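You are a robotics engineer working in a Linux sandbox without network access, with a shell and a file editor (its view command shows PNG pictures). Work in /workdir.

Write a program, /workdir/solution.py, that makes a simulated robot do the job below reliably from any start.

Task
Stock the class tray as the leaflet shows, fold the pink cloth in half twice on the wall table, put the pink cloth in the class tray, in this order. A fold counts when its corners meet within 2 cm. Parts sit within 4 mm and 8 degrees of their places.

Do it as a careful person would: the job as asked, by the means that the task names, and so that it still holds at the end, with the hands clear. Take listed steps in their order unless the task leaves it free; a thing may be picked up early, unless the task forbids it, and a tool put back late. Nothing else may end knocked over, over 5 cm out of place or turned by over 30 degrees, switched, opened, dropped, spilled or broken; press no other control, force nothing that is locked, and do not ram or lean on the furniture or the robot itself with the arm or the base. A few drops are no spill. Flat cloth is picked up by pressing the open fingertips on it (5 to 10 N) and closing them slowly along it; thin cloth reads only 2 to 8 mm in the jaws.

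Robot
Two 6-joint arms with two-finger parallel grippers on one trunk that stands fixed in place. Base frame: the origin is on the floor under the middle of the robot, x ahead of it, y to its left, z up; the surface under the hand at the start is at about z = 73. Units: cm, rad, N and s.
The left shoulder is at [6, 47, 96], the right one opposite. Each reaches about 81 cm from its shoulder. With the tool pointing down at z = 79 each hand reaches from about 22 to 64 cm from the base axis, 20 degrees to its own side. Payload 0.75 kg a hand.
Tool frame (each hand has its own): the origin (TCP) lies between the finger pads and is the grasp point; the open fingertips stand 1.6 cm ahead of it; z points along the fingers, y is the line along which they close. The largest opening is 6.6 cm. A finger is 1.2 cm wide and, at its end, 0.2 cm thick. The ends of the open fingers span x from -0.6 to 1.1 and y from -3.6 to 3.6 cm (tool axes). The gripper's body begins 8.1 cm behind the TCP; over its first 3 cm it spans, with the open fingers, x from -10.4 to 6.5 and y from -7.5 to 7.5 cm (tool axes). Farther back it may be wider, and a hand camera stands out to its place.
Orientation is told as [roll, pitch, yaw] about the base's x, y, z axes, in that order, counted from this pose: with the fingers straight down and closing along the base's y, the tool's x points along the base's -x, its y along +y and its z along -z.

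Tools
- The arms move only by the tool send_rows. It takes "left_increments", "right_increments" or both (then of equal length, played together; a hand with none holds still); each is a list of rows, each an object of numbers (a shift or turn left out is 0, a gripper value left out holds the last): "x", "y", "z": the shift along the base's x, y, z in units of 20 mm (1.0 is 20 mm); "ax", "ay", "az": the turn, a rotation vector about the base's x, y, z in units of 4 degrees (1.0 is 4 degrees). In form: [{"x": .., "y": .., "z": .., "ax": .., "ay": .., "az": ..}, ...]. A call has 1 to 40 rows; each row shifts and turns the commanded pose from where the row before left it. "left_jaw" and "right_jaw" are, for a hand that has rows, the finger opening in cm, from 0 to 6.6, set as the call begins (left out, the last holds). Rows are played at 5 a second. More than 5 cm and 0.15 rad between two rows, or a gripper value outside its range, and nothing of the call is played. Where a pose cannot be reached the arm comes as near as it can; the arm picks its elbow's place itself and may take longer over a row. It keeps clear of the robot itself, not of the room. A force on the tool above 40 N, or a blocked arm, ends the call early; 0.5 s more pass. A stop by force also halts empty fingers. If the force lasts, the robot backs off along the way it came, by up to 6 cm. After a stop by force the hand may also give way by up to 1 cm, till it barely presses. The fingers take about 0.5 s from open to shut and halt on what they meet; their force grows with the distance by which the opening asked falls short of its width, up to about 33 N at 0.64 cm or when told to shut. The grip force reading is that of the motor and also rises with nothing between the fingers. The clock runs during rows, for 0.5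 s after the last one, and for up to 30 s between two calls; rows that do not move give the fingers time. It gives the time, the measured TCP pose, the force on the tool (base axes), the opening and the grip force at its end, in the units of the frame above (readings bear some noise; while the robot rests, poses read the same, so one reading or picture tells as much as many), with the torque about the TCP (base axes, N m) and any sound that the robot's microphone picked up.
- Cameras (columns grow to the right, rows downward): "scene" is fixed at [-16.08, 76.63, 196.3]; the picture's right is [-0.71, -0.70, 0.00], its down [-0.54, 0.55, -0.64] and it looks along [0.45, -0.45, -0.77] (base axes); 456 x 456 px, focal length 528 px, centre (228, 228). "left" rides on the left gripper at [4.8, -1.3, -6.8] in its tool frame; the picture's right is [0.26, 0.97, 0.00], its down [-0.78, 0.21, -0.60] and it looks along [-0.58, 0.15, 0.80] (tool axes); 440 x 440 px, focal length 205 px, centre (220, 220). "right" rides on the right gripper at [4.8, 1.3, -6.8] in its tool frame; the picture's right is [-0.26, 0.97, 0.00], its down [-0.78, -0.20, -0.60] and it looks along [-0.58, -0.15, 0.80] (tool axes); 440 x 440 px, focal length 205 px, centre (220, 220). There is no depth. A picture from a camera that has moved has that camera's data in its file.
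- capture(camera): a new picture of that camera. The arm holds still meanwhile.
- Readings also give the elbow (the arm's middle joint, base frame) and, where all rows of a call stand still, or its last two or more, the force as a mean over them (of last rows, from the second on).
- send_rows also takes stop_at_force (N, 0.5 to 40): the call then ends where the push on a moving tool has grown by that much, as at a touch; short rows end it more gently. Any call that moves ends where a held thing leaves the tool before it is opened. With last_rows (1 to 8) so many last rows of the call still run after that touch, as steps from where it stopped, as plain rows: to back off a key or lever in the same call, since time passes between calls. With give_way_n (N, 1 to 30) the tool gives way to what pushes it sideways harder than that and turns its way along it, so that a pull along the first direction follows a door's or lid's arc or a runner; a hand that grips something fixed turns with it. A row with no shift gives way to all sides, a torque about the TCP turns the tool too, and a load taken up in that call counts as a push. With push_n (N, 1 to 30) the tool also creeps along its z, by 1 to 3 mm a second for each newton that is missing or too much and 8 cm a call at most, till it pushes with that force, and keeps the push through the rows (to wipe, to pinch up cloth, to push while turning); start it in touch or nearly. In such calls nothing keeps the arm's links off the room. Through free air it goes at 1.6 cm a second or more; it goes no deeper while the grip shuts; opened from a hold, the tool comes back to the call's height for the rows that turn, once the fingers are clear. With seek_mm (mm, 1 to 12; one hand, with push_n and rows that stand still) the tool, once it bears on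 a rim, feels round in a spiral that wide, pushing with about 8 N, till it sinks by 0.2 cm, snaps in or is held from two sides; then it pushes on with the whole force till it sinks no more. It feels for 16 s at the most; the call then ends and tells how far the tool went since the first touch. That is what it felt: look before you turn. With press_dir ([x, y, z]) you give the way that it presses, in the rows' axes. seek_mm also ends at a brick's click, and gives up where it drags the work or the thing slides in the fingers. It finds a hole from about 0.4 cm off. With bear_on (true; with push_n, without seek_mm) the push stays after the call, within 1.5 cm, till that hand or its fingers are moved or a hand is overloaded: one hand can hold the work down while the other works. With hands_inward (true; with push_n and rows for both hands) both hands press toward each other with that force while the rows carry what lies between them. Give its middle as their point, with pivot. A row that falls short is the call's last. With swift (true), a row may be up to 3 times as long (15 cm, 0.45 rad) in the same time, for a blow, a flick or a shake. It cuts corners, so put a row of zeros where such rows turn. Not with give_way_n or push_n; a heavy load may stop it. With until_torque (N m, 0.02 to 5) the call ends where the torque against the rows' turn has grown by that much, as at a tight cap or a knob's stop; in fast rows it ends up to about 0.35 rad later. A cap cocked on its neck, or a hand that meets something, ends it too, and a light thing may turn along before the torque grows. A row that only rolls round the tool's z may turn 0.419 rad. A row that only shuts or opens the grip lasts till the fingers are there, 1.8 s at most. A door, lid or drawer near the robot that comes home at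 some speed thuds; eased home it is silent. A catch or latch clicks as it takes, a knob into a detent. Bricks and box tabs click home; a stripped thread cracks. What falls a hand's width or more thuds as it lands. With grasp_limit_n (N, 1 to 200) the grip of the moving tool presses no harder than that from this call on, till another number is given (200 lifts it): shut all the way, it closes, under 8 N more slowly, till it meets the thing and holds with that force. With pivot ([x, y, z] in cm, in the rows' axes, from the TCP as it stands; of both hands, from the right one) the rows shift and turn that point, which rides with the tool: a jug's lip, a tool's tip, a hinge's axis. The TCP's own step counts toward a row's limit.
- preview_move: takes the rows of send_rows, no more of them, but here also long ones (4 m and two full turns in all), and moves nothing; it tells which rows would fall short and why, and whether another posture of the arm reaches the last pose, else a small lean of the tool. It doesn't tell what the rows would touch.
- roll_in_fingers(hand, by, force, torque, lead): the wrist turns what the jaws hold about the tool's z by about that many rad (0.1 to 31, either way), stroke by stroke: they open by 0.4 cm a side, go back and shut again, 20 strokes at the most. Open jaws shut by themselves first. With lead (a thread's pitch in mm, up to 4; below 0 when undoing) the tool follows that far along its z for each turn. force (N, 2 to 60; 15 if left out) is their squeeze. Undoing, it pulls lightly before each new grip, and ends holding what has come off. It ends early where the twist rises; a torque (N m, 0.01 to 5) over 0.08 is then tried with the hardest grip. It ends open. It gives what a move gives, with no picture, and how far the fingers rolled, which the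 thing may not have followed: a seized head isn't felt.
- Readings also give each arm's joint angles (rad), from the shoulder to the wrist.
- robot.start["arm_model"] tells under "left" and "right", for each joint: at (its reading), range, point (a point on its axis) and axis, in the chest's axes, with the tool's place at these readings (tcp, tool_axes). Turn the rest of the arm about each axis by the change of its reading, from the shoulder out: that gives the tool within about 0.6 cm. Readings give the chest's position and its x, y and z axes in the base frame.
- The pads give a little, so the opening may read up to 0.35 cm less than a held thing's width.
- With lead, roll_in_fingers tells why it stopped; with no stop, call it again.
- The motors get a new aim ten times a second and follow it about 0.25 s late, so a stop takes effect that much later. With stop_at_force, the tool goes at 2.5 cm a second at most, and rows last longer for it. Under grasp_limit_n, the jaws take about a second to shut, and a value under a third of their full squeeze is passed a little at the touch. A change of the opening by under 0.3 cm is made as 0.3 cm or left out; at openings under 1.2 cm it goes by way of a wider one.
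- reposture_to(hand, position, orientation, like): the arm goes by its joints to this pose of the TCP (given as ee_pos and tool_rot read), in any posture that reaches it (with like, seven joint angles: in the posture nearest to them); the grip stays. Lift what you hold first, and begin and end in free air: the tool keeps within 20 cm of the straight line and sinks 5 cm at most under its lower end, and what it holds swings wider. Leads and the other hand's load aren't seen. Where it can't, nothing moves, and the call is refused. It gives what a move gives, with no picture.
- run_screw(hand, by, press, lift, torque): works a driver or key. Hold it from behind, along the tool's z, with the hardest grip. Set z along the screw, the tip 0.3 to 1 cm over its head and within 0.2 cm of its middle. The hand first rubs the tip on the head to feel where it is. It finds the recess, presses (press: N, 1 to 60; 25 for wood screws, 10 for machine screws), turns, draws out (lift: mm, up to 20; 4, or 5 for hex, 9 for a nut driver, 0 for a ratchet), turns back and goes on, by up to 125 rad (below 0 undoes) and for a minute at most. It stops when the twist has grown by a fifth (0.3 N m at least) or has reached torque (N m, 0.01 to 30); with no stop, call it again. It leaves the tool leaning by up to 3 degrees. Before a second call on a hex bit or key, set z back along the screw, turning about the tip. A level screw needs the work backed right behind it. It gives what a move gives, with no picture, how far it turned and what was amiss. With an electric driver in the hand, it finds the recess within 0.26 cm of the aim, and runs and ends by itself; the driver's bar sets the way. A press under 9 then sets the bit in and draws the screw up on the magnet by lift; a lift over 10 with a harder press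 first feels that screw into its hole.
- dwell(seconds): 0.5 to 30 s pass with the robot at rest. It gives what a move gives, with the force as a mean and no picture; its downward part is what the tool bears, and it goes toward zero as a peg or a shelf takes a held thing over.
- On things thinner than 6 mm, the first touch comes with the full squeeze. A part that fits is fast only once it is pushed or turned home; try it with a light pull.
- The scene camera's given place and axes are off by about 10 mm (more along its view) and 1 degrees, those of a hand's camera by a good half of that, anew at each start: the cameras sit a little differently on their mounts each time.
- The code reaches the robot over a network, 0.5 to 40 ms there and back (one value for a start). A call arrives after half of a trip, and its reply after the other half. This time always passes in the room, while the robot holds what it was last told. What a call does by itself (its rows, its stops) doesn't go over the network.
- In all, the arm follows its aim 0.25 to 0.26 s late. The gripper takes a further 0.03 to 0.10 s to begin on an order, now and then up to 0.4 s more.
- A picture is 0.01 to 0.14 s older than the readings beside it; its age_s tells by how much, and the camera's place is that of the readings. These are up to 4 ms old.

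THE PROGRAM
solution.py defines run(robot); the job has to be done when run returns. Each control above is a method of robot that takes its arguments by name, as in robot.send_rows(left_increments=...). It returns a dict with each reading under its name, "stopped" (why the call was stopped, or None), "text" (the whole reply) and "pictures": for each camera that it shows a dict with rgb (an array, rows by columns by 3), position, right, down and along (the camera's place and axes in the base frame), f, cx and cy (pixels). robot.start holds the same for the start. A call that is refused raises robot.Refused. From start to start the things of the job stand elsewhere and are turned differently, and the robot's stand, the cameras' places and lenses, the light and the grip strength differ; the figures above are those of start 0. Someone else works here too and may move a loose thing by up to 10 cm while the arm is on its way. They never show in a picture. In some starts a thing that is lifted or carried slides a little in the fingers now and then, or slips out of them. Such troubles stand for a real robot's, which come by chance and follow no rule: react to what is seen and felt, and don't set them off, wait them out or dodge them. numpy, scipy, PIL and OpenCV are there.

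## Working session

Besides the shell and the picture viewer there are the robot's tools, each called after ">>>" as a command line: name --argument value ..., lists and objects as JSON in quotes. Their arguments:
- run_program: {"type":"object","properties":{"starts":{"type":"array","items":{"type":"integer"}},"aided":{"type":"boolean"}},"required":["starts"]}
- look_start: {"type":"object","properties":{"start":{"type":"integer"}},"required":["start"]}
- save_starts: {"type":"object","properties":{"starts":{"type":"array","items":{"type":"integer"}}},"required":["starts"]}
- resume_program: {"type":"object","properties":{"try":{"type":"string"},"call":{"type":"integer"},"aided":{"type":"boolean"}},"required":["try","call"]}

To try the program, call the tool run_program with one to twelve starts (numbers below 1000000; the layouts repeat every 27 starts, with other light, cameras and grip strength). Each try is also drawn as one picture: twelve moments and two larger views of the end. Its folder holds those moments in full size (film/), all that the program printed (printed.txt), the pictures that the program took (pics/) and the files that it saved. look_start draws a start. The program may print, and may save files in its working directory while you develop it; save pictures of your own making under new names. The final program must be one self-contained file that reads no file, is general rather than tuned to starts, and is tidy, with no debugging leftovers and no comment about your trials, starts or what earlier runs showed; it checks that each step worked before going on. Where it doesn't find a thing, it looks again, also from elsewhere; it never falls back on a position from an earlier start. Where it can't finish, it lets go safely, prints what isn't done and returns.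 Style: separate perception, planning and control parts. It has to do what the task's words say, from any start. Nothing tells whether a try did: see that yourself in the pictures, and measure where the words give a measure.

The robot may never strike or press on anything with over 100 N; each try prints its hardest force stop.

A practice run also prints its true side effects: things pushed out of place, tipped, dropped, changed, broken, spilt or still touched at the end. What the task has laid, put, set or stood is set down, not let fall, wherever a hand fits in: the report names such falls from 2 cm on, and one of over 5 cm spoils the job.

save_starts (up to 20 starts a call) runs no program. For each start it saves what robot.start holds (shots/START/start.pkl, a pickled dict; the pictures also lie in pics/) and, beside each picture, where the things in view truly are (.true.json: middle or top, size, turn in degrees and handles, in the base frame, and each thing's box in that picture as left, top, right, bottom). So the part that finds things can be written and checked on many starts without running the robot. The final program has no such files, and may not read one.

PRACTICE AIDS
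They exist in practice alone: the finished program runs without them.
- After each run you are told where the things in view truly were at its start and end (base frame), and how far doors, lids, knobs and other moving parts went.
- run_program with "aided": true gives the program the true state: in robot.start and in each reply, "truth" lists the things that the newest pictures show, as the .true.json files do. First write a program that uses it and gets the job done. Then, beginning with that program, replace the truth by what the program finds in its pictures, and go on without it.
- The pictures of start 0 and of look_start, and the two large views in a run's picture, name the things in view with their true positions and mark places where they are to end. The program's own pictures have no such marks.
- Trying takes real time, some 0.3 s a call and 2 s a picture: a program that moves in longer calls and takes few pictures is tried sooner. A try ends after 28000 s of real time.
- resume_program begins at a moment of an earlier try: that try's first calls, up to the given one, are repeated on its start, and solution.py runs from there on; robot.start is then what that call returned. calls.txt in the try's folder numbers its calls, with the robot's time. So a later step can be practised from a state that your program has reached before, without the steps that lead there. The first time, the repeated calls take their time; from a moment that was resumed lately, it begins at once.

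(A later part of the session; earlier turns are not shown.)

>>> run_program --starts '[2025,2028,2029,2031,2032,2034,2035,2037,2039,2040,2041,2044]'

```text
start 2025: the program ran to its end; ended at 969 s after 705 calls; force stops 0; side effects: none; picture: runs/092_start2025/film.png
truly, at the start (base frame, cm): class tray middle [53.4, -29.7, 76.4], turned -93.0 degrees; ribbon spool middle [43.7, 37.9, 74.5], turned 152.0 degrees; ribbon spool middle [48.1, 51.1, 74.2], turned -62.0 degrees; ribbon spool middle [45.3, 25.8, 73.9], turned 90.0 degrees; ribbon spool middle [36.4, 48.5, 74.4], turned -161.0 degrees; ribbon spool middle [73.2, 49.2, 73.9], turned -35.0 degrees; stamen tube middle [35.3, 34.2, 76.4], turned -33.0 degrees; stamen tube middle [38.0, 26.5, 73.9], turned 175.0 degrees; stamen tube middle [51.9, 33.8, 77.0], turned -110.0 degrees; stamen tube middle [72.5, 34.0, 76.4], turned -66.0 degrees; tint pot middle [57.7, 36.3, 75.7], turned -70.0 degrees; tint pot middle [59.5, 43.9, 75.7], turned 123.0 degrees; pink cloth middle [49.1, 2.8, 73.1], its own corners [[35.4, 19.5, 73.1], [35.0, -13.7, 73.1], [62.6, -13.5, 73.1], [63.2, 18.7, 73.1]], 98% lying open; wall table top [56.0, 5.0, 73.0], turned -90.0 degrees; parts board middle [52.2, 39.5, 74.1], turned -90.0 degrees; leaflet middle [72.6, 7.3, 87.7], turned -88.0 degrees
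truly, at the end (base frame, cm): class tray middle [52.3, -29.9, 76.4], turned -93.0 degrees; ribbon spool middle [66.2, -22.8, 74.7], turned 130.0 degrees; ribbon spool middle [65.3, -38.4, 74.7], turned -172.0 degrees; ribbon spool middle [66.2, -22.8, 76.5], turned 71.0 degrees; ribbon spool middle [65.3, -38.4, 76.5], turned -13.0 degrees; ribbon spool middle [66.2, -22.7, 78.3], turned -164.0 degrees; stamen tube middle [60.8, -23.4, 77.2], turned -48.0 degrees; stamen tube middle [60.6, -28.0, 77.2], turned -70.0 degrees; stamen tube middle [60.4, -32.6, 77.2], turned -165.0 degrees; stamen tube middle [60.1, -37.2, 77.2], turned 86.0 degrees; tint pot middle [66.4, -28.4, 75.9], turned -160.0 degrees; tint pot middle [66.2, -32.7, 75.9], turned 73.0 degrees; pink cloth middle [45.7, -28.6, 73.8], its own corners [[53.3, -19.7, 73.6], [52.9, -22.6, 73.6], [52.9, -23.9, 73.6], [51.9, -19.7, 73.7]], 27% lying open; wall table top [56.0, 5.0, 73.0], turned -90.0 degrees; class tray top [46.5, -29.6, 73.5], turned -93.0 degrees; parts board middle [52.2, 39.5, 74.1], turned -90.0 degrees
The tray is stocked and the folded cloth lies in it.

start 2028: the program ran to its end; ended at 963 s after 754 calls; force stops 0; side effects: none; picture: runs/092_start2028/film.png
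truly, at the start (base frame, cm): class tray middle [51.9, -31.5, 76.4], turned -90.0 degrees; ribbon spool middle [51.1, 30.3, 74.5], turned -39.0 degrees; ribbon spool middle [44.3, 42.1, 74.5], turned 59.0 degrees; ribbon spool middle [42.8, 28.4, 74.3], turned -56.0 degrees; ribbon spool middle [66.1, 29.9, 73.9], turned 19.0 degrees; ribbon spool middle [69.2, 39.4, 73.9], turned 43.0 degrees; stamen tube middle [31.8, 31.0, 77.0], turned -46.0 degrees; stamen tube middle [36.4, 29.8, 77.0], turned 139.0 degrees; stamen tube middle [48.8, 51.8, 76.4], turned -14.0 degrees; stamen tube middle [69.7, 50.5, 76.4], turned -81.0 degrees; tint pot middle [33.9, 52.8, 75.1], turned 10.0 degrees; tint pot middle [42.2, 52.1, 75.1], turned -87.0 degrees; pink cloth middle [45.5, 3.9, 73.1], its own corners [[30.0, 19.0, 73.1], [33.2, -14.0, 73.1], [60.7, -10.8, 73.1], [57.8, 21.2, 73.1]], 99% lying open; wall table top [51.0, 5.0, 73.0], turned -90.0 degrees; class tray top [46.1, -31.5, 73.5], turned -90.0 degrees; parts board middle [46.7, 38.9, 74.1], turned -90.0 degrees
truly, at the end (base frame, cm): class tray middle [51.7, -31.5, 76.4], turned -90.0 degrees; ribbon spool middle [65.3, -23.8, 74.7], turned -160.0 degrees; ribbon spool middle [65.2, -39.4, 74.7], turned 9.0 degrees; ribbon spool middle [65.2, -23.8, 76.5], turned -139.0 degrees; ribbon spool middle [65.1, -39.4, 76.5], turned -86.0 degrees; ribbon spool middle [65.3, -23.8, 78.3], turned 157.0 degrees; stamen tube middle [60.0, -24.6, 77.2], turned -84.0 degrees; stamen tube middle [59.9, -29.2, 77.2], turned 80.0 degrees; stamen tube middle [59.9, -33.8, 77.2], turned -93.0 degrees; stamen tube middle [59.9, -38.4, 77.2], turned -122.0 degrees; tint pot middle [65.8, -29.4, 75.9], turned -40.0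 degrees; tint pot middle [65.7, -33.8, 75.9], turned -24.0 degrees; pink cloth middle [45.4, -31.2, 73.7], its own corners [[51.7, -23.0, 73.8], [51.7, -23.0, 73.7], [51.7, -23.4, 73.6], [52.3, -23.8, 73.8]], 27% lying open; wall table top [51.0, 5.0, 73.0], turned -90.0 degrees; class tray top [46.0, -31.4, 73.5], turned -90.0 degrees; parts board middle [46.7, 38.9, 74.1], turned -90.0 degrees
The tray is stocked and the folded cloth lies in it.

start 2029: the program ran to its end; ended at 923 s after 677 calls; force stops 0; side effects: none; picture: runs/092_start2029/film.png
truly, at the start (base frame, cm): class tray middle [55.1, -29.8, 76.4], turned -89.0 degrees; ribbon spool middle [72.6, 33.5, 73.9], turned -86.0 degrees; ribbon spool middle [46.5, 51.0, 74.2], turned -174.0 degrees; ribbon spool middle [37.5, 48.3, 74.5], turned 25.0 degrees; ribbon spool middle [55.9, 44.5, 74.5], turned 56.0 degrees; ribbon spool middle [55.8, 30.5, 74.5], turned 139.0 degrees; stamen tube middle [56.1, 36.4, 77.0], turned -92.0 degrees; stamen tube middle [64.4, 52.1, 76.4], turned 81.0 degrees; stamen tube middle [33.4, 34.4, 76.4], turned 56.0 degrees; stamen tube middle [57.8, 52.2, 76.4], turned 152.0 degrees; tint pot middle [73.7, 43.4, 75.1], turned -152.0 degrees; tint pot middle [72.5, 52.7, 75.1], turned -40.0 degrees; pink cloth middle [48.2, 8.0, 73.1], its own corners [[34.5, 24.7, 73.1], [34.0, -8.5, 73.1], [61.7, -8.3, 73.1], [62.3, 23.8, 73.1]], 98% lying open; wall table top [56.1, 5.0, 73.0], turned -90.0 degrees; class tray top [49.3, -29.9, 73.5], turned -89.0 degrees; parts board middle [52.2, 39.5, 74.1], turned -90.0 degrees
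truly, at the end (base frame, cm): class tray middle [54.4, -30.0, 76.4], turned -89.0 degrees; ribbon spool middle [67.7, -21.9, 74.7], turned 83.0 degrees; ribbon spool middle [68.1, -37.5, 74.7], turned 44.0 degrees; ribbon spool middle [67.7, -21.9, 76.5], turned -106.0 degrees; ribbon spool middle [68.0, -37.5, 76.5], turned -11.0 degrees; ribbon spool middle [67.7, -21.9, 78.3], turned -33.0 degrees; stamen tube middle [62.4, -22.9, 77.2], turned -162.0 degrees; stamen tube middle [62.6, -27.5, 77.2], turned 21.0 degrees; stamen tube middle [62.6, -32.1, 77.2], turned -24.0 degrees; stamen tube middle [62.7, -36.7, 77.2], turned 72.0 degrees; tint pot middle [68.3, -27.5, 75.9], turned 148.0 degrees; tint pot middle [68.4, -31.9, 75.9], turned -130.0 degrees; pink cloth middle [48.3, -30.4, 73.8], its own corners [[54.7, -22.1, 73.7], [54.4, -22.3, 73.6], [54.8, -23.0, 73.6], [54.7, -22.4, 73.8]], 27% lying open; wall table top [56.1, 5.0, 73.0], turned -90.0 degrees; class tray top [48.6, -30.1, 73.5], turned -89.0 degrees; parts board middle [52.2, 39.5, 74.1], turned -90.0 degrees
The tray is stocked and the folded cloth lies in it.

start 2031: the program ran to its end; ended at 960 s after 685 calls; force stops 0; side effects: none; picture: runs/092_start2031/film.png
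truly, at the start (base frame, cm): class tray middle [54.1, -35.1, 76.4], turned 96.0 degrees; ribbon spool middle [31.1, 22.9, 74.2], turned 25.0 degrees; ribbon spool middle [40.9, 46.0, 74.2], turned -35.0 degrees; ribbon spool middle [30.3, 37.5, 74.3], turned -5.0 degrees; ribbon spool middle [69.5, 35.1, 73.9], turned -56.0 degrees; ribbon spool middle [54.4, 47.5, 73.9], turned -151.0 degrees; stamen tube middle [44.8, 29.5, 77.0], turned 24.0 degrees; stamen tube middle [66.1, 31.8, 73.8], turned 87.0 degrees; stamen tube middle [53.5, 26.3, 77.0], turned -6.0 degrees; stamen tube middle [44.4, 35.8, 77.0], turned -97.0 degrees; tint pot middle [32.3, 30.1, 75.7], turned -103.0 degrees; tint pot middle [68.1, 42.4, 75.1], turned -100.0 degrees; pink cloth middle [45.7, 1.5, 73.1], its own corners [[31.8, 18.1, 73.1], [31.7, -15.2, 73.1], [59.4, -14.6, 73.1], [59.6, 17.5, 73.1]], 98% lying open; wall table top [51.0, 0.0, 73.0], turned -90.0 degrees; class tray top [59.8, -34.5, 73.5], turned 96.0 degrees; leaflet middle [68.1, 1.4, 87.7], turned -88.0 degrees
truly, at the end (base frame, cm): class tray middle [53.7, -35.0, 76.4], turned 96.0 degrees; ribbon spool middle [41.0, -44.1, 74.7], turned -43.0 degrees; ribbon spool middle [39.5, -28.7, 74.7], turned -178.0 degrees; ribbon spool middle [41.0, -44.1, 76.5], turned -5.0 degrees; ribbon spool middle [39.4, -28.7, 76.5], turned -144.0 degrees; ribbon spool middle [41.0, -44.1, 78.3], turned 70.0 degrees; stamen tube middle [46.2, -42.7, 77.2], turned -54.0 degrees; stamen tube middle [45.8, -38.1, 77.2], turned 163.0 degrees; stamen tube middle [45.3, -33.6, 77.2], turned -47.0 degrees; stamen tube middle [44.8, -29.0, 77.2], turned -158.0 degrees; tint pot middle [40.0, -38.6, 75.9], turned 168.0 degrees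; tint pot middle [39.5, -34.2, 75.9], turned -4.0 degrees; pink cloth middle [58.8, -34.7, 73.8], its own corners [[64.2, -25.5, 73.7], [64.5, -26.4, 73.7], [64.6, -26.8, 73.6], [64.4, -25.9, 73.8]], 26% lying open; wall table top [51.0, 0.0, 73.0], turned -90.0 degrees; class tray top [59.4, -34.4, 73.5], turned 96.0 degrees; parts board middle [47.0, 34.5, 74.1], turned -90.0 degrees
The tray is stocked and the folded cloth lies in it.

start 2032: the program ran to its end; ended at 903 s after 658 calls; force stops 0; side effects: none; picture: runs/092_start2032/film.png
truly, at the start (base frame, cm): class tray middle [54.5, -26.6, 76.4], turned -91.0 degrees; ribbon spool middle [42.5, 40.8, 74.5], turned -165.0 degrees; ribbon spool middle [68.8, 44.6, 73.9], turned -164.0 degrees; ribbon spool middle [32.8, 49.5, 74.5], turned 48.0 degrees; ribbon spool middle [31.1, 57.0, 73.9], turned -33.0 degrees; ribbon spool middle [52.8, 47.0, 74.5], turned -5.0 degrees; stamen tube middle [53.0, 30.0, 76.4], turned -48.0 degrees; stamen tube middle [38.2, 56.5, 76.4], turned -63.0 degrees; stamen tube middle [51.9, 41.3, 77.0], turned -133.0 degrees; stamen tube middle [69.1, 54.2, 76.4], turned -60.0 degrees; tint pot middle [43.8, 56.1, 75.1], turned -10.0 degrees; tint pot middle [46.5, 31.4, 74.3], turned 5.0 degrees; pink cloth middle [42.4, 10.4, 73.1], its own corners [[28.1, 26.6, 73.1], [28.8, -6.6, 73.1], [56.5, -5.4, 73.1], [56.0, 26.7, 73.1]], 98% lying open; wall table top [51.0, 10.0, 73.0], turned -90.0 degrees; class tray top [48.8, -26.5, 73.5], turned -91.0 degrees; parts board middle [47.2, 44.5, 74.1], turned -90.0 degrees
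truly, at the end (base frame, cm): class tray middle [54.1, -26.8, 76.4], turned -91.0 degrees; ribbon spool middle [67.7, -19.4, 74.7], turned 73.0 degrees; ribbon spool middle [67.5, -34.9, 74.7], turned 154.0 degrees; ribbon spool middle [67.8, -19.3, 76.5], turned -53.0 degrees; ribbon spool middle [67.4, -35.0, 76.5], turned -94.0 degrees; ribbon spool middle [67.8, -19.4, 78.3], turned -106.0 degrees; stamen tube middle [62.4, -20.1, 77.2], turned -108.0 degrees; stamen tube middle [62.4, -24.7, 77.2], turned -138.0 degrees; stamen tube middle [62.3, -29.3, 77.2], turned 157.0 degrees; stamen tube middle [62.2, -33.9, 77.2], turned -130.0 degrees; tint pot middle [68.1, -25.0, 75.9], turned -110.0 degrees; tint pot middle [68.0, -29.3, 75.9], turned 160.0 degrees; pink cloth middle [47.2, -27.4, 73.8], its own corners [[53.2, -18.5, 73.7], [53.5, -19.5, 73.7], [53.3, -19.6, 73.6], [53.3, -19.1, 73.8]], 26% lying open; wall table top [51.0, 10.0, 73.0], turned -90.0 degrees; class tray top [48.4, -26.7, 73.5], turned -91.0 degrees; parts board middle [47.2, 44.5, 74.1], turned -90.0 degrees
The tray is stocked and the folded cloth lies in it.

start 2034: the program ran to its end; ended at 894 s after 661 calls; force stops 0; side effects: none; picture: runs/092_start2034/film.png
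truly, at the start (base frame, cm): class tray middle [55.5, -29.2, 76.4], turned -89.0 degrees; ribbon spool middle [43.2, 26.3, 73.9], turned 86.0 degrees; ribbon spool middle [48.1, 45.2, 74.5], turned -62.0 degrees; ribbon spool middle [38.8, 32.4, 74.5], turned 3.0 degrees; ribbon spool middle [57.0, 47.8, 74.5], turned -164.0 degrees; stamen tube middle [65.8, 31.2, 77.0], turned 8.0 degrees; stamen tube middle [37.0, 51.1, 76.4], turned 142.0 degrees; stamen tube middle [72.3, 34.2, 76.4], turned 17.0 degrees; tint pot middle [70.4, 52.3, 75.1], turned -5.0 degrees; pink cloth middle [46.6, 1.2, 73.1], its own corners [[32.8, 17.8, 73.1], [32.5, -15.4, 73.1], [60.2, -15.0, 73.1], [60.6, 17.1, 73.1]], 99% lying open; wall table top [56.1, 5.0, 73.0], turned -90.0 degrees; class tray top [49.8, -29.3, 73.5], turned -89.0 degrees
truly, at the end (base frame, cm): class tray middle [55.1, -29.4, 76.4], turned -89.0 degrees; ribbon spool middle [68.6, -21.4, 74.7], turned -72.0 degrees; ribbon spool middle [68.6, -37.1, 74.7], turned -152.0 degrees; ribbon spool middle [68.5, -21.5, 76.5], turned -18.0 degrees; ribbon spool middle [68.6, -37.0, 76.5], turned -155.0 degrees; ribbon spool middle [68.5, -21.4, 78.3], turned 55.0 degrees; stamen tube middle [63.2, -22.4, 77.2], turned -25.0 degrees; stamen tube middle [63.2, -27.0, 77.2], turned -22.0 degrees; stamen tube middle [63.3, -31.6, 77.2], turned 103.0 degrees; stamen tube middle [63.3, -36.2, 77.2], turned -14.0 degrees; tint pot middle [69.1, -27.0, 75.9], turned 84.0 degrees; tint pot middle [69.1, -31.4, 75.9], turned -77.0 degrees; pink cloth middle [49.1, -29.9, 73.7], its own corners [[55.6, -21.8, 73.7], [55.8, -21.9, 73.7], [55.6, -22.5, 73.6], [55.4, -22.0, 73.9]], 26% lying open; wall table top [56.1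, 5.0, 73.0], turned -90.0 degrees; class tray top [49.3, -29.4, 73.5], turned -89.0 degrees; parts board middle [52.2, 39.5, 74.1], turned -90.0 degrees
The tray is stocked and the folded cloth lies in it.

start 2035: the program ran to its end; ended at 974 s after 706 calls; force stops 0; side effects: none; picture: runs/092_start2035/film.png
truly, at the start (base frame, cm): class tray middle [57.0, -39.4, 76.4], turned -90.0 degrees; ribbon spool middle [35.7, 25.1, 74.3], turned 1.0 degrees; ribbon spool middle [47.2, 17.1, 73.9], turned -57.0 degrees; ribbon spool middle [34.9, 35.7, 74.2], turned -27.0 degrees; ribbon spool middle [56.9, 21.9, 74.5], turned 44.0 degrees; ribbon spool middle [59.4, 30.6, 74.5], turned 50.0 degrees; stamen tube middle [71.1, 26.8, 73.8], turned 89.0 degrees; stamen tube middle [64.2, 14.1, 76.4], turned -87.0 degrees; stamen tube middle [37.3, 41.8, 76.4], turned 129.0 degrees; stamen tube middle [75.1, 33.4, 76.4], turned -65.0 degrees; tint pot middle [41.9, 33.0, 75.7], turned -7.0 degrees; tint pot middle [50.6, 31.7, 75.7], turned -15.0 degrees; pink cloth middle [50.6, -5.6, 73.1], its own corners [[38.4, 12.2, 73.1], [35.0, -20.8, 73.1], [62.6, -23.0, 73.1], [66.1, 8.9, 73.1]], 99% lying open; wall table top [56.0, -5.0, 73.0], turned -90.0 degrees; class tray top [51.3, -39.4, 73.5], turned -90.0 degrees; leaflet middle [73.7, -4.9, 87.7], turned -90.0 degrees
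truly, at the end (base frame, cm): class tray middle [56.6, -39.3, 76.4], turned -90.0 degrees; ribbon spool middle [70.1, -31.5, 74.7], turned 29.0 degrees; ribbon spool middle [70.1, -47.1, 74.7], turned 71.0 degrees; ribbon spool middle [70.1, -31.5, 76.5], turned -77.0 degrees; ribbon spool middle [70.0, -47.0, 76.5], turned -115.0 degrees; ribbon spool middle [70.1, -31.4, 78.3], turned 76.0 degrees; stamen tube middle [64.7, -32.3, 77.2], turned 77.0 degrees; stamen tube middle [64.7, -37.0, 77.2], turned -137.0 degrees; stamen tube middle [64.8, -41.6, 77.2], turned 108.0 degrees; stamen tube middle [64.8, -46.2, 77.2], turned -56.0 degrees; tint pot middle [70.6, -37.1, 75.9], turned -58.0 degrees; tint pot middle [70.6, -41.5, 75.9], turned -28.0 degrees; pink cloth middle [50.0, -39.3, 73.8], its own corners [[56.8, -31.1, 73.6], [56.5, -31.7, 73.6], [57.4, -33.1, 73.8], [56.9, -31.6, 73.8]], 26% lying open; wall table top [56.0, -5.0, 73.0], turned -90.0 degrees; class tray top [50.8, -39.3, 73.5], turned -90.0 degrees; parts board middle [52.1, 29.5, 74.1], turned -90.0 degrees
The tray is stocked and the folded cloth lies in it.

start 2037: the program ran to its end; ended at 888 s after 647 calls; force stops 0; side effects: none; picture: runs/092_start2037/film.png
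truly, at the start (base frame, cm): class tray middle [48.2, -35.5, 76.4], turned -86.0 degrees; ribbon spool middle [29.8, 34.9, 74.2], turned -11.0 degrees; ribbon spool middle [48.6, 43.4, 74.5], turned -15.0 degrees; ribbon spool middle [38.6, 43.8, 74.5], turned 76.0 degrees; ribbon spool middle [47.7, 31.3, 74.5], turned 166.0 degrees; ribbon spool middle [31.6, 21.9, 73.9], turned 3.0 degrees; stamen tube middle [41.2, 49.6, 76.4], turned -75.0 degrees; stamen tube middle [55.3, 27.0, 77.0], turned -83.0 degrees; stamen tube middle [59.6, 34.5, 77.0], turned -83.0 degrees; stamen tube middle [62.9, 47.8, 76.4], turned 81.0 degrees; tint pot middle [66.5, 26.0, 75.1], turned 36.0 degrees; tint pot middle [37.4, 34.1, 75.7], turned 118.0 degrees; pink cloth middle [43.4, -0.2, 73.1], its own corners [[29.8, 16.6, 73.1], [29.2, -16.6, 73.1], [56.8, -16.5, 73.1], [57.6, 15.6, 73.1]], 99% lying open; wall table top [51.0, 0.0, 73.0], turned -90.0 degrees; class tray top [42.4, -36.0, 73.5], turned -86.0 degrees; parts board middle [47.2, 34.5, 74.1], turned -90.0 degrees
truly, at the end (base frame, cm): class tray middle [47.8, -35.5, 76.4], turned -86.0 degrees; ribbon spool middle [60.8, -26.7, 74.7], turned 101.0 degrees; ribbon spool middle [61.9, -42.2, 74.7], turned 174.0 degrees; ribbon spool middle [60.7, -26.8, 76.5], turned -15.0 degrees; ribbon spool middle [61.8, -42.3, 76.5], turned 105.0 degrees; ribbon spool middle [60.7, -26.7, 78.3], turned -67.0 degrees; stamen tube middle [55.6, -28.0, 77.2], turned -176.0 degrees; stamen tube middle [55.9, -32.6, 77.2], turned -134.0 degrees; stamen tube middle [56.2, -37.2, 77.2], turned -143.0 degrees; stamen tube middle [56.5, -41.8, 77.2], turned 11.0 degrees; tint pot middle [61.7, -32.2, 75.9], turned 103.0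 degrees; tint pot middle [62.0, -36.6, 75.9], turned -138.0 degrees; pink cloth middle [41.2, -36.5, 73.7], its own corners [[46.5, -27.7, 73.7], [46.5, -27.7, 73.6], [46.7, -28.3, 73.6], [46.7, -27.9, 73.8]], 26% lying open; wall table top [51.0, 0.0, 73.0], turned -90.0 degrees; class tray top [42.1, -35.9, 73.5], turned -86.0 degrees; parts board middle [47.2, 34.5, 74.1], turned -90.0 degrees
The tray is stocked and the folded cloth lies in it.

start 2039: the program ran to its end; ended at 1490 s after 1453 calls; force stops 0; side effects: none; picture: runs/092_start2039/film.png
truly, at the start (base frame, cm): class tray middle [54.0, -28.9, 76.4], turned -90.0 degrees; ribbon spool middle [35.9, 45.1, 74.3], turned -87.0 degrees; ribbon spool middle [52.0, 33.0, 74.5], turned -70.0 degrees; ribbon spool middle [48.1, 41.6, 74.5], turned 56.0 degrees; ribbon spool middle [64.8, 53.0, 73.9], turned -139.0 degrees; ribbon spool middle [57.6, 25.7, 73.9], turned -173.0 degrees; stamen tube middle [54.3, 50.9, 76.4], turned -145.0 degrees; stamen tube middle [47.6, 48.1, 77.0], turned -146.0 degrees; stamen tube middle [40.2, 50.9, 76.4], turned 142.0 degrees; stamen tube middle [50.9, 26.3, 76.4], turned 107.0 degrees; tint pot middle [70.8, 43.0, 75.1], turned 132.0 degrees; tint pot middle [71.0, 30.9, 74.3], turned 90.0 degrees; pink cloth middle [50.7, 6.5, 73.1], its own corners [[36.8, 23.1, 73.1], [36.7, -10.2, 73.1], [64.4, -9.6, 73.1], [64.6, 22.5, 73.1]], 98% lying open; wall table top [56.0, 5.0, 73.0], turned -90.0 degrees; class tray top [48.2, -29.0, 73.5], turned -90.0 degrees; parts board middle [52.2, 39.5, 74.1], turned -90.0 degrees
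truly, at the end (base frame, cm): class tray middle [54.5, -28.9, 76.4], turned -89.0 degrees; ribbon spool middle [67.9, -21.0, 74.7], turned -138.0 degrees; ribbon spool middle [68.1, -36.5, 74.7], turned -132.0 degrees; ribbon spool middle [67.9, -20.9, 76.5], turned -164.0 degrees; ribbon spool middle [68.2, -36.6, 76.5], turned 141.0 degrees; ribbon spool middle [67.9, -21.0, 78.3], turned -143.0 degrees; stamen tube middle [62.6, -22.0, 77.2], turned 146.0 degrees; stamen tube middle [62.7, -26.6, 77.2], turned 154.0 degrees; stamen tube middle [62.7, -31.1, 77.2], turned 113.0 degrees; stamen tube middle [43.2, 0.0, 76.5], turned 169.0 degrees; tint pot middle [68.5, -26.5, 75.9], turned 22.0 degrees; tint pot middle [68.6, -30.9, 75.9], turned 94.0 degrees; pink cloth middle [52.4, 6.1, 73.1], its own corners [[37.8, 22.1, 73.1], [39.0, -10.7, 73.1], [66.6, -9.9, 73.1], [65.6, 22.8, 73.1]], 99% lying open; wall table top [56.0, 5.0, 73.0], turned -90.0 degrees; class tray top [48.8, -29.0, 73.5], turned -89.0 degrees; parts board middle [52.2, 39.5, 74.1], turned -90.0 degrees
Stopped, because the pink tube is not where it was. Not done: stock the pink tube, fold the cloth twice, put the cloth in the tray.

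start 2040: the program ran to its end; ended at 912 s after 678 calls; force stops 0; side effects: none; picture: runs/092_start2040/film.png
truly, at the start (base frame, cm): class tray middle [54.5, -29.3, 76.4], turned -89.0 degrees; ribbon spool middle [40.2, 35.0, 74.5], turned 180.0 degrees; ribbon spool middle [72.1, 37.9, 73.9], turned 179.0 degrees; ribbon spool middle [44.6, 28.0, 74.2], turned 131.0 degrees; ribbon spool middle [53.1, 41.0, 74.5], turned -16.0 degrees; ribbon spool middle [35.1, 48.9, 74.2], turned -14.0 degrees; stamen tube middle [46.1, 54.1, 76.4], turned 178.0 degrees; stamen tube middle [71.8, 44.7, 76.4], turned -43.0 degrees; stamen tube middle [41.1, 53.5, 76.4], turned -53.0 degrees; stamen tube middle [35.9, 27.3, 76.4], turned -127.0 degrees; tint pot middle [59.9, 41.2, 75.7], turned -55.0 degrees; tint pot middle [44.7, 43.5, 75.7], turned 117.0 degrees; pink cloth middle [49.7, 2.7, 73.1], its own corners [[34.2, 17.8, 73.1], [37.4, -15.2, 73.1], [64.9, -12.0, 73.1], [62.0, 20.0, 73.1]], 99% lying open; wall table top [56.0, 5.0, 73.0], turned -90.0 degrees; parts board middle [52.2, 39.5, 74.1], turned -90.0 degrees; leaflet middle [72.4, 5.5, 87.7], turned -92.0 degrees
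truly, at the end (base frame, cm): class tray middle [54.4, -29.3, 76.4], turned -88.0 degrees; ribbon spool middle [67.6, -21.1, 74.7], turned 59.0 degrees; ribbon spool middle [68.2, -36.7, 74.7], turned 39.0 degrees; ribbon spool middle [67.7, -21.1, 76.5], turned 51.0 degrees; ribbon spool middle [68.2, -36.7, 76.5], turned -84.0 degrees; ribbon spool middle [67.7, -21.1, 78.3], turned 66.0 degrees; stamen tube middle [62.4, -22.2, 77.2], turned 106.0 degrees; stamen tube middle [62.6, -26.8, 77.2], turned -122.0 degrees; stamen tube middle [62.7, -31.4, 77.2], turned -104.0 degrees; stamen tube middle [62.8, -36.0, 77.2], turned -117.0 degrees; tint pot middle [68.3, -26.7, 75.9], turned -134.0 degrees; tint pot middle [68.4, -31.1, 75.9], turned 105.0 degrees; pink cloth middle [47.8, -29.8, 73.8], its own corners [[54.3, -21.3, 73.7], [54.7, -21.4, 73.7], [55.2, -24.4, 73.6], [53.2, -21.5, 73.8]], 27% lying open; wall table top [56.0, 5.0, 73.0], turned -90.0 degrees; class tray top [48.7, -29.5, 73.5], turned -88.0 degrees; parts board middle [52.2, 39.5, 74.1], turned -90.0 degrees
The tray is stocked and the folded cloth lies in it.

start 2041: the program ran to its end; ended at 1734 s after 1919 calls; force stops 0; side effects: none; picture: runs/092_start2041/film.png
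truly, at the start (base frame, cm): class tray middle [54.7, -30.2, 76.4], turned -84.0 degrees; ribbon spool middle [47.4, 28.6, 74.3], turned 96.0 degrees; ribbon spool middle [46.2, 50.7, 74.2], turned 176.0 degrees; ribbon spool middle [49.9, 43.1, 74.5], turned -139.0 degrees; ribbon spool middle [72.7, 38.6, 73.9], turned 131.0 degrees; ribbon spool middle [39.8, 32.8, 74.5], turned 40.0 degrees; stamen tube middle [54.1, 26.9, 76.4], turned 55.0 degrees; stamen tube middle [71.2, 45.3, 73.8], turned 74.0 degrees; stamen tube middle [39.4, 26.8, 76.4], turned 87.0 degrees; stamen tube middle [38.4, 52.4, 76.4], turned -7.0 degrees; tint pot middle [52.9, 54.2, 75.1], turned 42.0 degrees; tint pot middle [39.6, 43.6, 75.7], turned 103.0 degrees; pink cloth middle [50.7, 6.5, 73.1], its own corners [[36.8, 23.0, 73.1], [36.7, -10.2, 73.1], [64.4, -9.6, 73.1], [64.6, 22.5, 73.1]], 98% lying open; wall table top [56.1, 5.0, 73.0], turned -90.0 degrees; class tray top [49.0, -30.7, 73.5], turned -84.0 degrees; parts board middle [52.2, 39.5, 74.1], turned -90.0 degrees
truly, at the end (base frame, cm): class tray middle [56.6, -29.3, 76.4], turned -85.0 degrees; ribbon spool middle [69.5, -20.4, 74.7], turned -65.0 degrees; ribbon spool middle [70.8, -35.9, 74.7], turned 36.0 degrees; ribbon spool middle [69.5, -20.4, 76.5], turned 45.0 degrees; ribbon spool middle [70.8, -35.9, 76.5], turned -13.0 degrees; ribbon spool middle [69.5, -20.4, 78.3], turned -40.0 degrees; stamen tube middle [64.2, -21.8, 77.2], turned -4.0 degrees; stamen tube middle [43.1, 0.6, 76.5], turned 107.0 degrees; stamen tube middle [39.4, 26.8, 76.4], turned 87.0 degrees; stamen tube middle [38.4, 52.4, 76.4], turned -7.0 degrees; tint pot middle [70.5, -26.0, 75.9], turned -52.0 degrees; tint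 pot middle [70.8, -30.3, 75.9], turned 97.0 degrees; pink cloth middle [52.8, 6.2, 73.0], its own corners [[38.8, 23.1, 73.1], [39.0, -10.7, 73.1], [66.4, -10.3, 73.1], [66.5, 22.5, 73.1]], 99% lying open; wall table top [56.1, 5.0, 73.0], turned -90.0 degrees; class tray top [50.9, -29.8, 73.5], turned -85.0 degrees; leaflet middle [72.3, 6.5, 87.7], turned -90.0 degrees
Stopped, because the orange tube could not be stood up. Not done: stock the orange tube, stock the cream tube, stock the pink tube, fold the cloth twice, put the cloth in the tray.

start 2044: the program ran to its end; ended at 900 s after 671 calls; force stops 0; side effects: none; picture: runs/092_start2044/film.png
truly, at the start (base frame, cm): class tray middle [53.6, -26.7, 76.4], turned -89.0 degrees; ribbon spool middle [43.3, 56.9, 73.9], turned -143.0 degrees; ribbon spool middle [39.1, 48.6, 74.5], turned 5.0 degrees; ribbon spool middle [36.9, 35.7, 74.5], turned -62.0 degrees; ribbon spool middle [62.5, 54.7, 74.4], turned -120.0 degrees; ribbon spool middle [54.5, 44.5, 74.5], turned 94.0 degrees; stamen tube middle [71.1, 38.6, 76.4], turned -110.0 degrees; stamen tube middle [71.6, 34.7, 76.4], turned -82.0 degrees; stamen tube middle [30.2, 48.2, 76.4], turned -140.0 degrees; stamen tube middle [47.4, 29.4, 76.4], turned 180.0 degrees; tint pot middle [54.3, 38.4, 75.7], turned 18.0 degrees; tint pot middle [71.4, 45.1, 75.1], turned 107.0 degrees; pink cloth middle [42.0, 11.3, 73.1], its own corners [[28.6, 28.3, 73.1], [27.5, -4.9, 73.1], [55.2, -5.2, 73.1], [56.4, 26.9, 73.1]], 99% lying open; wall table top [51.0, 10.0, 73.0], turned -90.0 degrees; class tray top [47.8, -26.8, 73.5], turned -89.0 degrees; parts board middle [47.2, 44.5, 74.1], turned -90.0 degrees
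truly, at the end (base frame, cm): class tray middle [53.3, -26.8, 76.4], turned -90.0 degrees; ribbon spool middle [66.7, -18.9, 74.7], turned 54.0 degrees; ribbon spool middle [66.9, -34.5, 74.7], turned -96.0 degrees; ribbon spool middle [66.7, -18.9, 76.5], turned -164.0 degrees; ribbon spool middle [66.8, -34.5, 76.5], turned 49.0 degrees; ribbon spool middle [66.7, -18.8, 78.3], turned -33.0 degrees; stamen tube middle [61.4, -19.7, 77.2], turned -99.0 degrees; stamen tube middle [61.5, -24.4, 77.2], turned 169.0 degrees; stamen tube middle [61.5, -29.0, 77.2], turned 162.0 degrees; stamen tube middle [61.6, -33.6, 77.2], turned 110.0 degrees; tint pot middle [67.3, -24.5, 75.9], turned -1.0 degrees; tint pot middle [67.3, -28.9, 75.9], turned 114.0 degrees; pink cloth middle [46.4, -25.1, 73.9], its own corners [[53.1, -15.8, 74.5], [52.7, -17.9, 73.6], [52.3, -19.2, 73.6], [53.2, -16.8, 73.7]], 28% lying open; wall table top [51.0, 10.0, 73.0], turned -90.0 degrees; class tray top [47.6, -26.8, 73.5], turned -90.0 degrees; parts board middle [47.2, 44.5, 74.1], turned -90.0 degrees
Stopped, because the cloth does not lie wholly in the tray's big compartment. Not done: put the cloth in the tray.
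```

```bash
cd /workdir; ls runs/092_start2025/pics | tail -4; cat > mp.py <<'E'
"""montage of a try's own pictures: mp.py cols size run:index(neg from the end) ..."""
import sys,glob,cv2,numpy as np,os
cols,size=int(sys.argv[1]),int(sys.argv[2]);T=[]
for a in sys.argv[3:]:
    run,idx=a.split(':');F=sorted(glob.glob(f'runs/{run}/pics/*.png')+glob.glob(f'runs/{run}/pics/*.jpg'),key=lambda f:int(os.path.basename(f).split('_')[0]))
    for i in eval(f'[{idx}]'):
        im=cv2.resize(cv2.imread(F[i])[::-1,::-1],(size,size),interpolation=cv2.INTER_CUBIC)
        cv2.putText(im,run[-4:]+' '+os.path.basename(F[i])[:-4],(3,16),0,0.55,(0,255,255),2);T.append(im)
while len(T)%cols: T.append(T[0]*0)
cv2.imwrite('v/m.png',np.vstack([np.hstack(T[i:i+cols]) for i in range(0,len(T),cols)]))
E
for s in 2025 2035 2040 2044 2029; do echo $s; tail -75 runs/092_start$s/calls.txt | awk '{printf "%s ", ($4=="capture" ? "["$1"]" : ($4=="send_rows"? "." : substr($4,1,1)))}'; echo; done
```

```text
758_right.json
758_right.png
760_right.json
760_right.png
2025
[631] . [633] . p . . . . . . . . [644] . [646] [647] . [649] [650] . . . . r . . . . . [661] . [663] . . . . . . . . . . . . . . . . [680] . [682] . . . . . . . . . . . . . . . . . . [701] . [703] . . 
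2035
. . . . . . . . . . . . . . . . . . r [651] . [653] . p . . . . . . . . [664] . [666] [667] . [669] [670] . . . . r . . . . . [681] . [683] . . . . . . . . . . . . . . . . . . [702] . [704] . . 
2040
. . . . . . . . . . . . . . . r [620] . [622] . p . . . . . . . . [633] . [635] [636] . [638] [639] . [641] [642] . . . . r . . . . . [653] . [655] . . . . . . . . . . . . . . . . . . [674] . [676] . . 
2044
. . . . . . . . . . . . . . . . . . r [616] . [618] . p . . . . . . . . [629] . [631] [632] . [634] [635] . . . . r . . . . . [646] . [648] . . . . . . . . . . . . . . . . . . [667] . [669] . . 
2029
. . . . . . . . . . . . . r [617] . [619] . . [622] . [624] . p . . . . . . . . [635] . [637] [638] . [640] [641] . . . . r . . . . . [652] . [654] . . . . . . . . . . . . . . . . . . [673] . [675] . . 
```

```bash
cd /workdir && python mp.py 5 360 092_start2025:-7,-6,-5,-3,-1 092_start2035:-7,-6,-5,-3,-1 092_start2040:-7,-6,-5,-3,-1 092_start2044:-7,-6,-5,-3,-1
```

```text
(no output)
```

View /workdir/v/m.png

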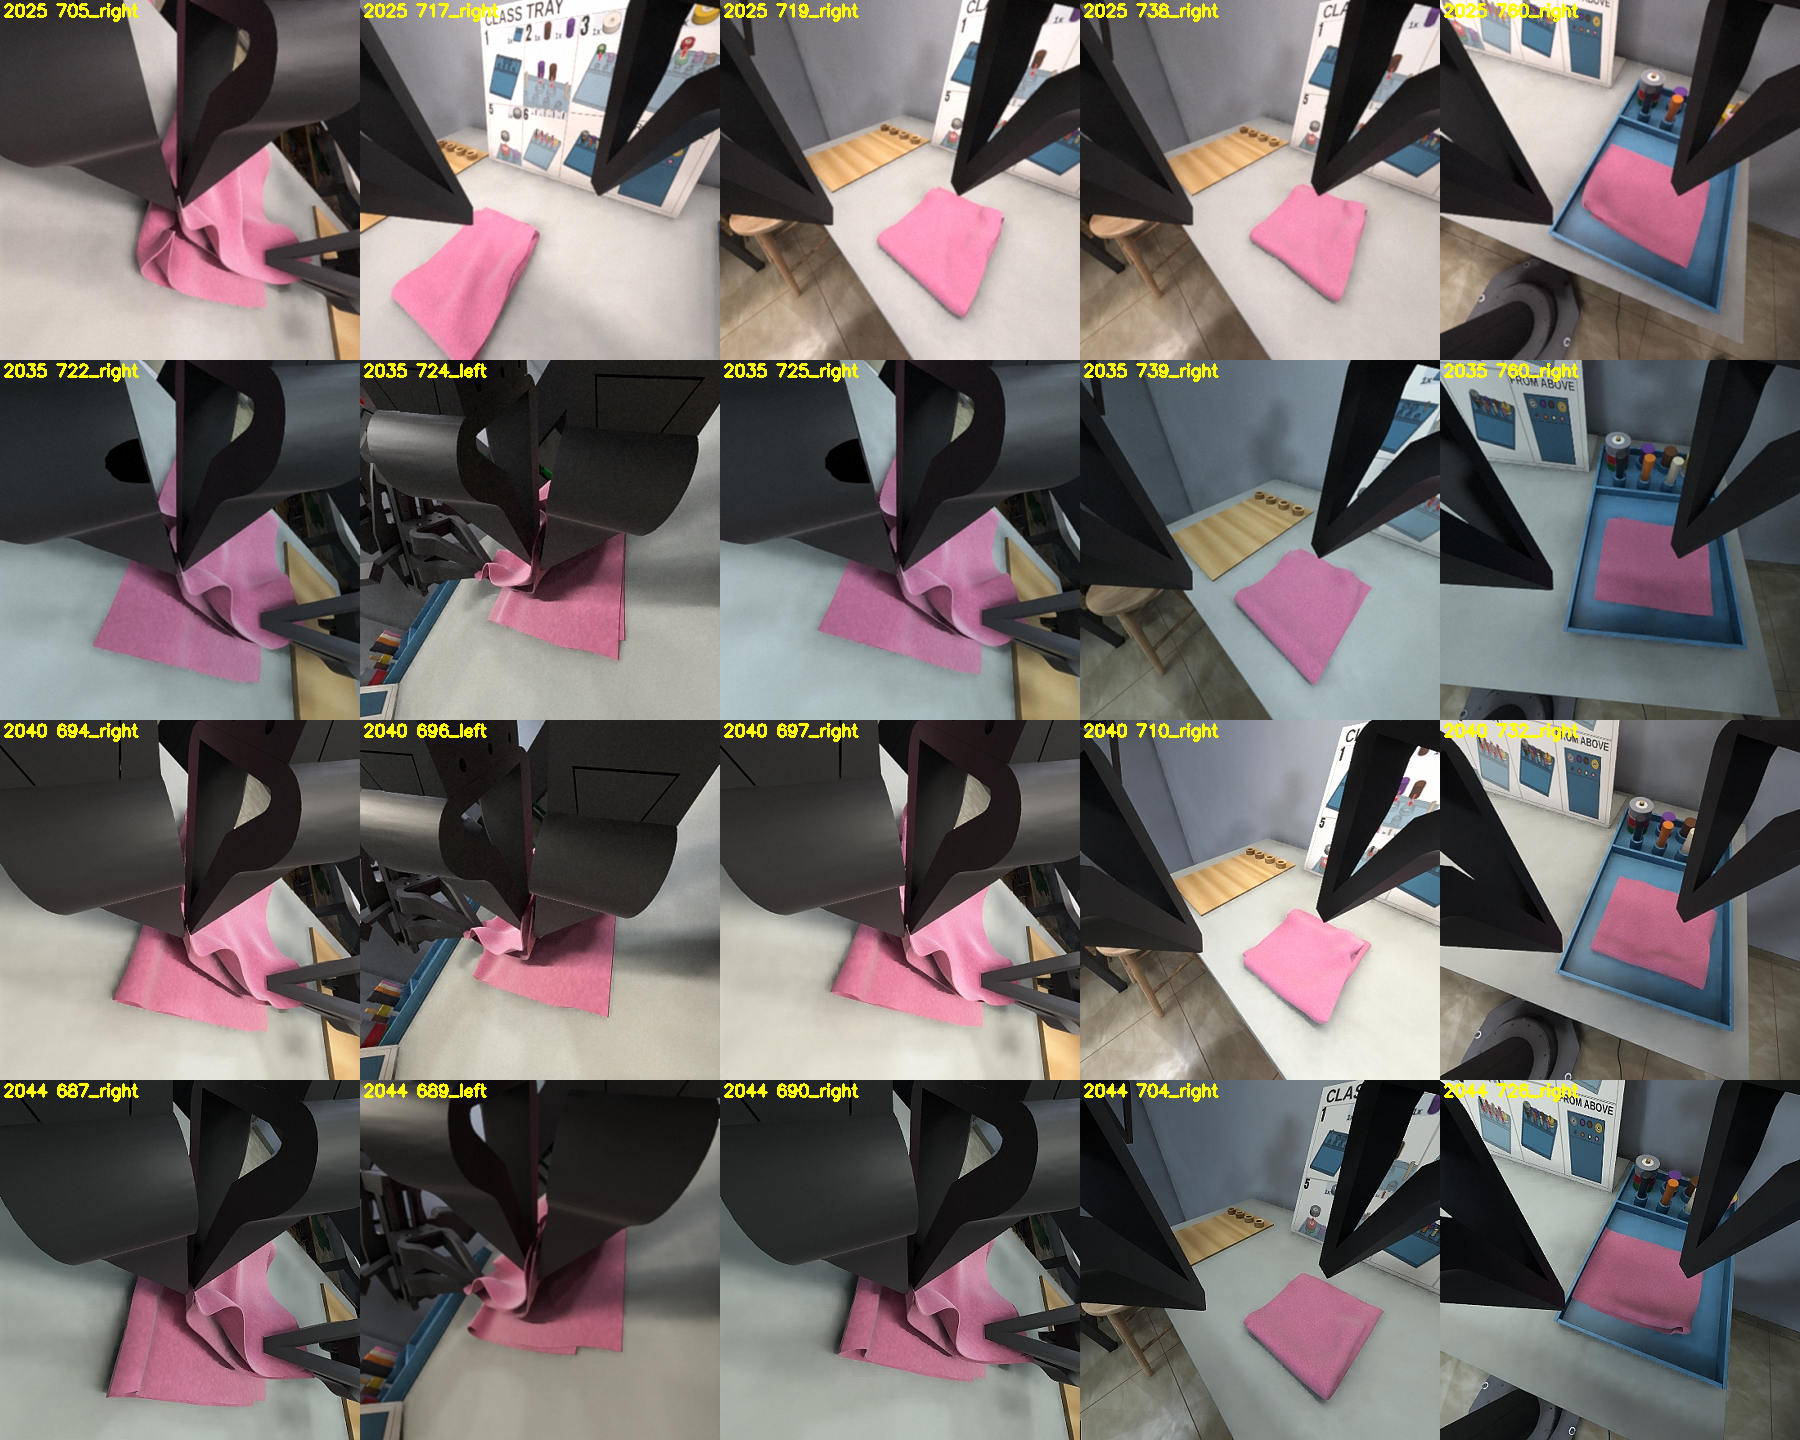

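```bash
cd /workdir && grep -n '#D' src/*.py | grep -v "^\S*\s*say(" | cut -c1-170 | grep -v 'r_fold\|w_run'; sed -n '/^class HandCamera/,/^def \|^class [^H]/p' src/b_view.py; CROP=1 python mp.py 4 450 092_start2025:-14,-13,-12,-11 092_start2035:-4,-3 092_start2040:-4,-3 092_start2044:-4,-3,-2,-1
```

```text
src/p_job.py:156:                dbg(arm, 'search', None)  #D
src/q_stock.py:74:        dbg(arm, 'sight', seen or part)  #D
src/q_stock.py:122:        dbg(arm, 'held', found.moved(view.tool), norm(found.centre - arm.load.centre), found.centre)  #D
src/q_stock.py:155:        dbgtray(self.right, tray)  #D
src/q_stock.py:259:        G['part'] = room.seated(part); G['t'] = None  #D
src/q_stock.py:262:        dbg(self.right, 'seated', seen, room.tray.pose.local(seen.foot) - part.place, part_quality(seen, [view]));dbgtray(self.right, room.tray)  #D
class HandCamera:
    """Knows where one hand's camera truly sits, from the sight of its own fingers."""

    FAR_EDGE, NEAR_EDGE = np.array([-0.352, 0.094, -1.0]), np.array([0.21, 0.413, -1.0])

    def __init__(self, kinematics):
        self.kinematics = kinematics
        self.told = self.mount = None
        self.gains = np.ones(3)

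    @staticmethod
    def tip_corners(side, width):
        return (np.array([-0.192, side * (width / 2 + 0.01), 1.615]),
                np.array([0.775, side * (width / 2 + 0.01), 1.605]),
                np.array([0.775, side * (width / 2 + 0.236), 1.605]))

    def finger_edges(self, width):
        edges = []
        for side in (1, -1):
            far, inner, outer = self.tip_corners(side, width)
            far_edge, near_edge = self.FAR_EDGE * [1, side, 1], self.NEAR_EDGE * [1, side, 1]
            edges += [(far + t * far_edge, far_edge, [-1, 0, 0]) for t in np.linspace(0.3, 4.5, 12)]
            edges += [(outer + t * near_edge, near_edge, [1, 0, 0]) for t in np.linspace(0.3, 2.0, 8)]
            edges += [(far + t * (inner - far), inner - far, [0, 0, 1]) for t in np.linspace(0.25, 0.75, 4)]
        return [np.array(column, float) for column in zip(*edges)]

    def find_mount(self, pictures, tools, width):
        """Fit the mount to the outline of the open fingers in pictures taken at the read tool poses."""
        views = [View(picture) for picture in pictures]
        mounts = [tool.inverse() @ view.camera for tool, view in zip(tools, views)]
        self.told = Pose(np.mean([m.p for m in mounts], 0), Rotation.from_matrix([m.R for m in mounts]).mean().as_matrix())
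        view = views[0]
        brightness = np.median([v.rgb.mean(2) for v in views], 0).astype(np.float32)
        points, tangents, outward = self.finger_edges(width)
        error = np.zeros(6)
        for reach in (30, 30, 20, 12, 7, 4, 2, 2):
            view.camera = Pose(self.told.p + error[:3], rot(error[3:]) @ self.told.R)
            pixels, normals = view.normals(points, tangents, outward)
            misses, strength = peaks(rises(view.profiles(pixels, normals, reach, brightness)))
            slopes = -view.slopes(points, normals)
            slopes = np.c_[slopes, np.cross(points - view.camera.p, slopes)]
            weights = np.clip((strength - 5) / 15, 0, 1) * view.sees(pixels)
            error += robust_step(slopes, misses, weights, max(0.3, reach / 3), [0.5] * 3 + [60] * 3, -error)
        self.mount = Pose(self.told.p + error[:3], rot(error[3:]) @ self.told.R)

    def view(self, picture, q, offsets, width):
        view = View(picture, self.gains)
        view.q = self.kinematics.inverse(view.camera @ self.told.inverse(), q)
        self.place(view, offsets)
        hidden = np.zeros_like(view.free)
        for side in (1, -1):
            far, inner, outer = self.tip_corners(side, width)
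            flip = np.array([1, side, 1])
            bulge = outer + flip * np.array([[0.9, 1.8, -4.2], [1.3, 3.6, -4.6], [1.2, 5.5, -5.5], [-1.5, 5.5, -8.0]])
            outline = np.vstack([far, inner, outer, far + 9.5 * flip * self.FAR_EDGE, inner + [1.0, 0, -5.0], bulge])
            cv2.fillConvexPoly(hidden, cv2.convexHull(view.project(view.tool(outline)).astype(np.int32)), 1)
        view.free &= 1 - cv2.dilate(hidden, np.ones((7, 7), np.uint8))
        return view

    def place(self, view, offsets):
        view.tool = self.kinematics.forward(view.q + offsets)
        view.camera = view.tool @ self.mount
```

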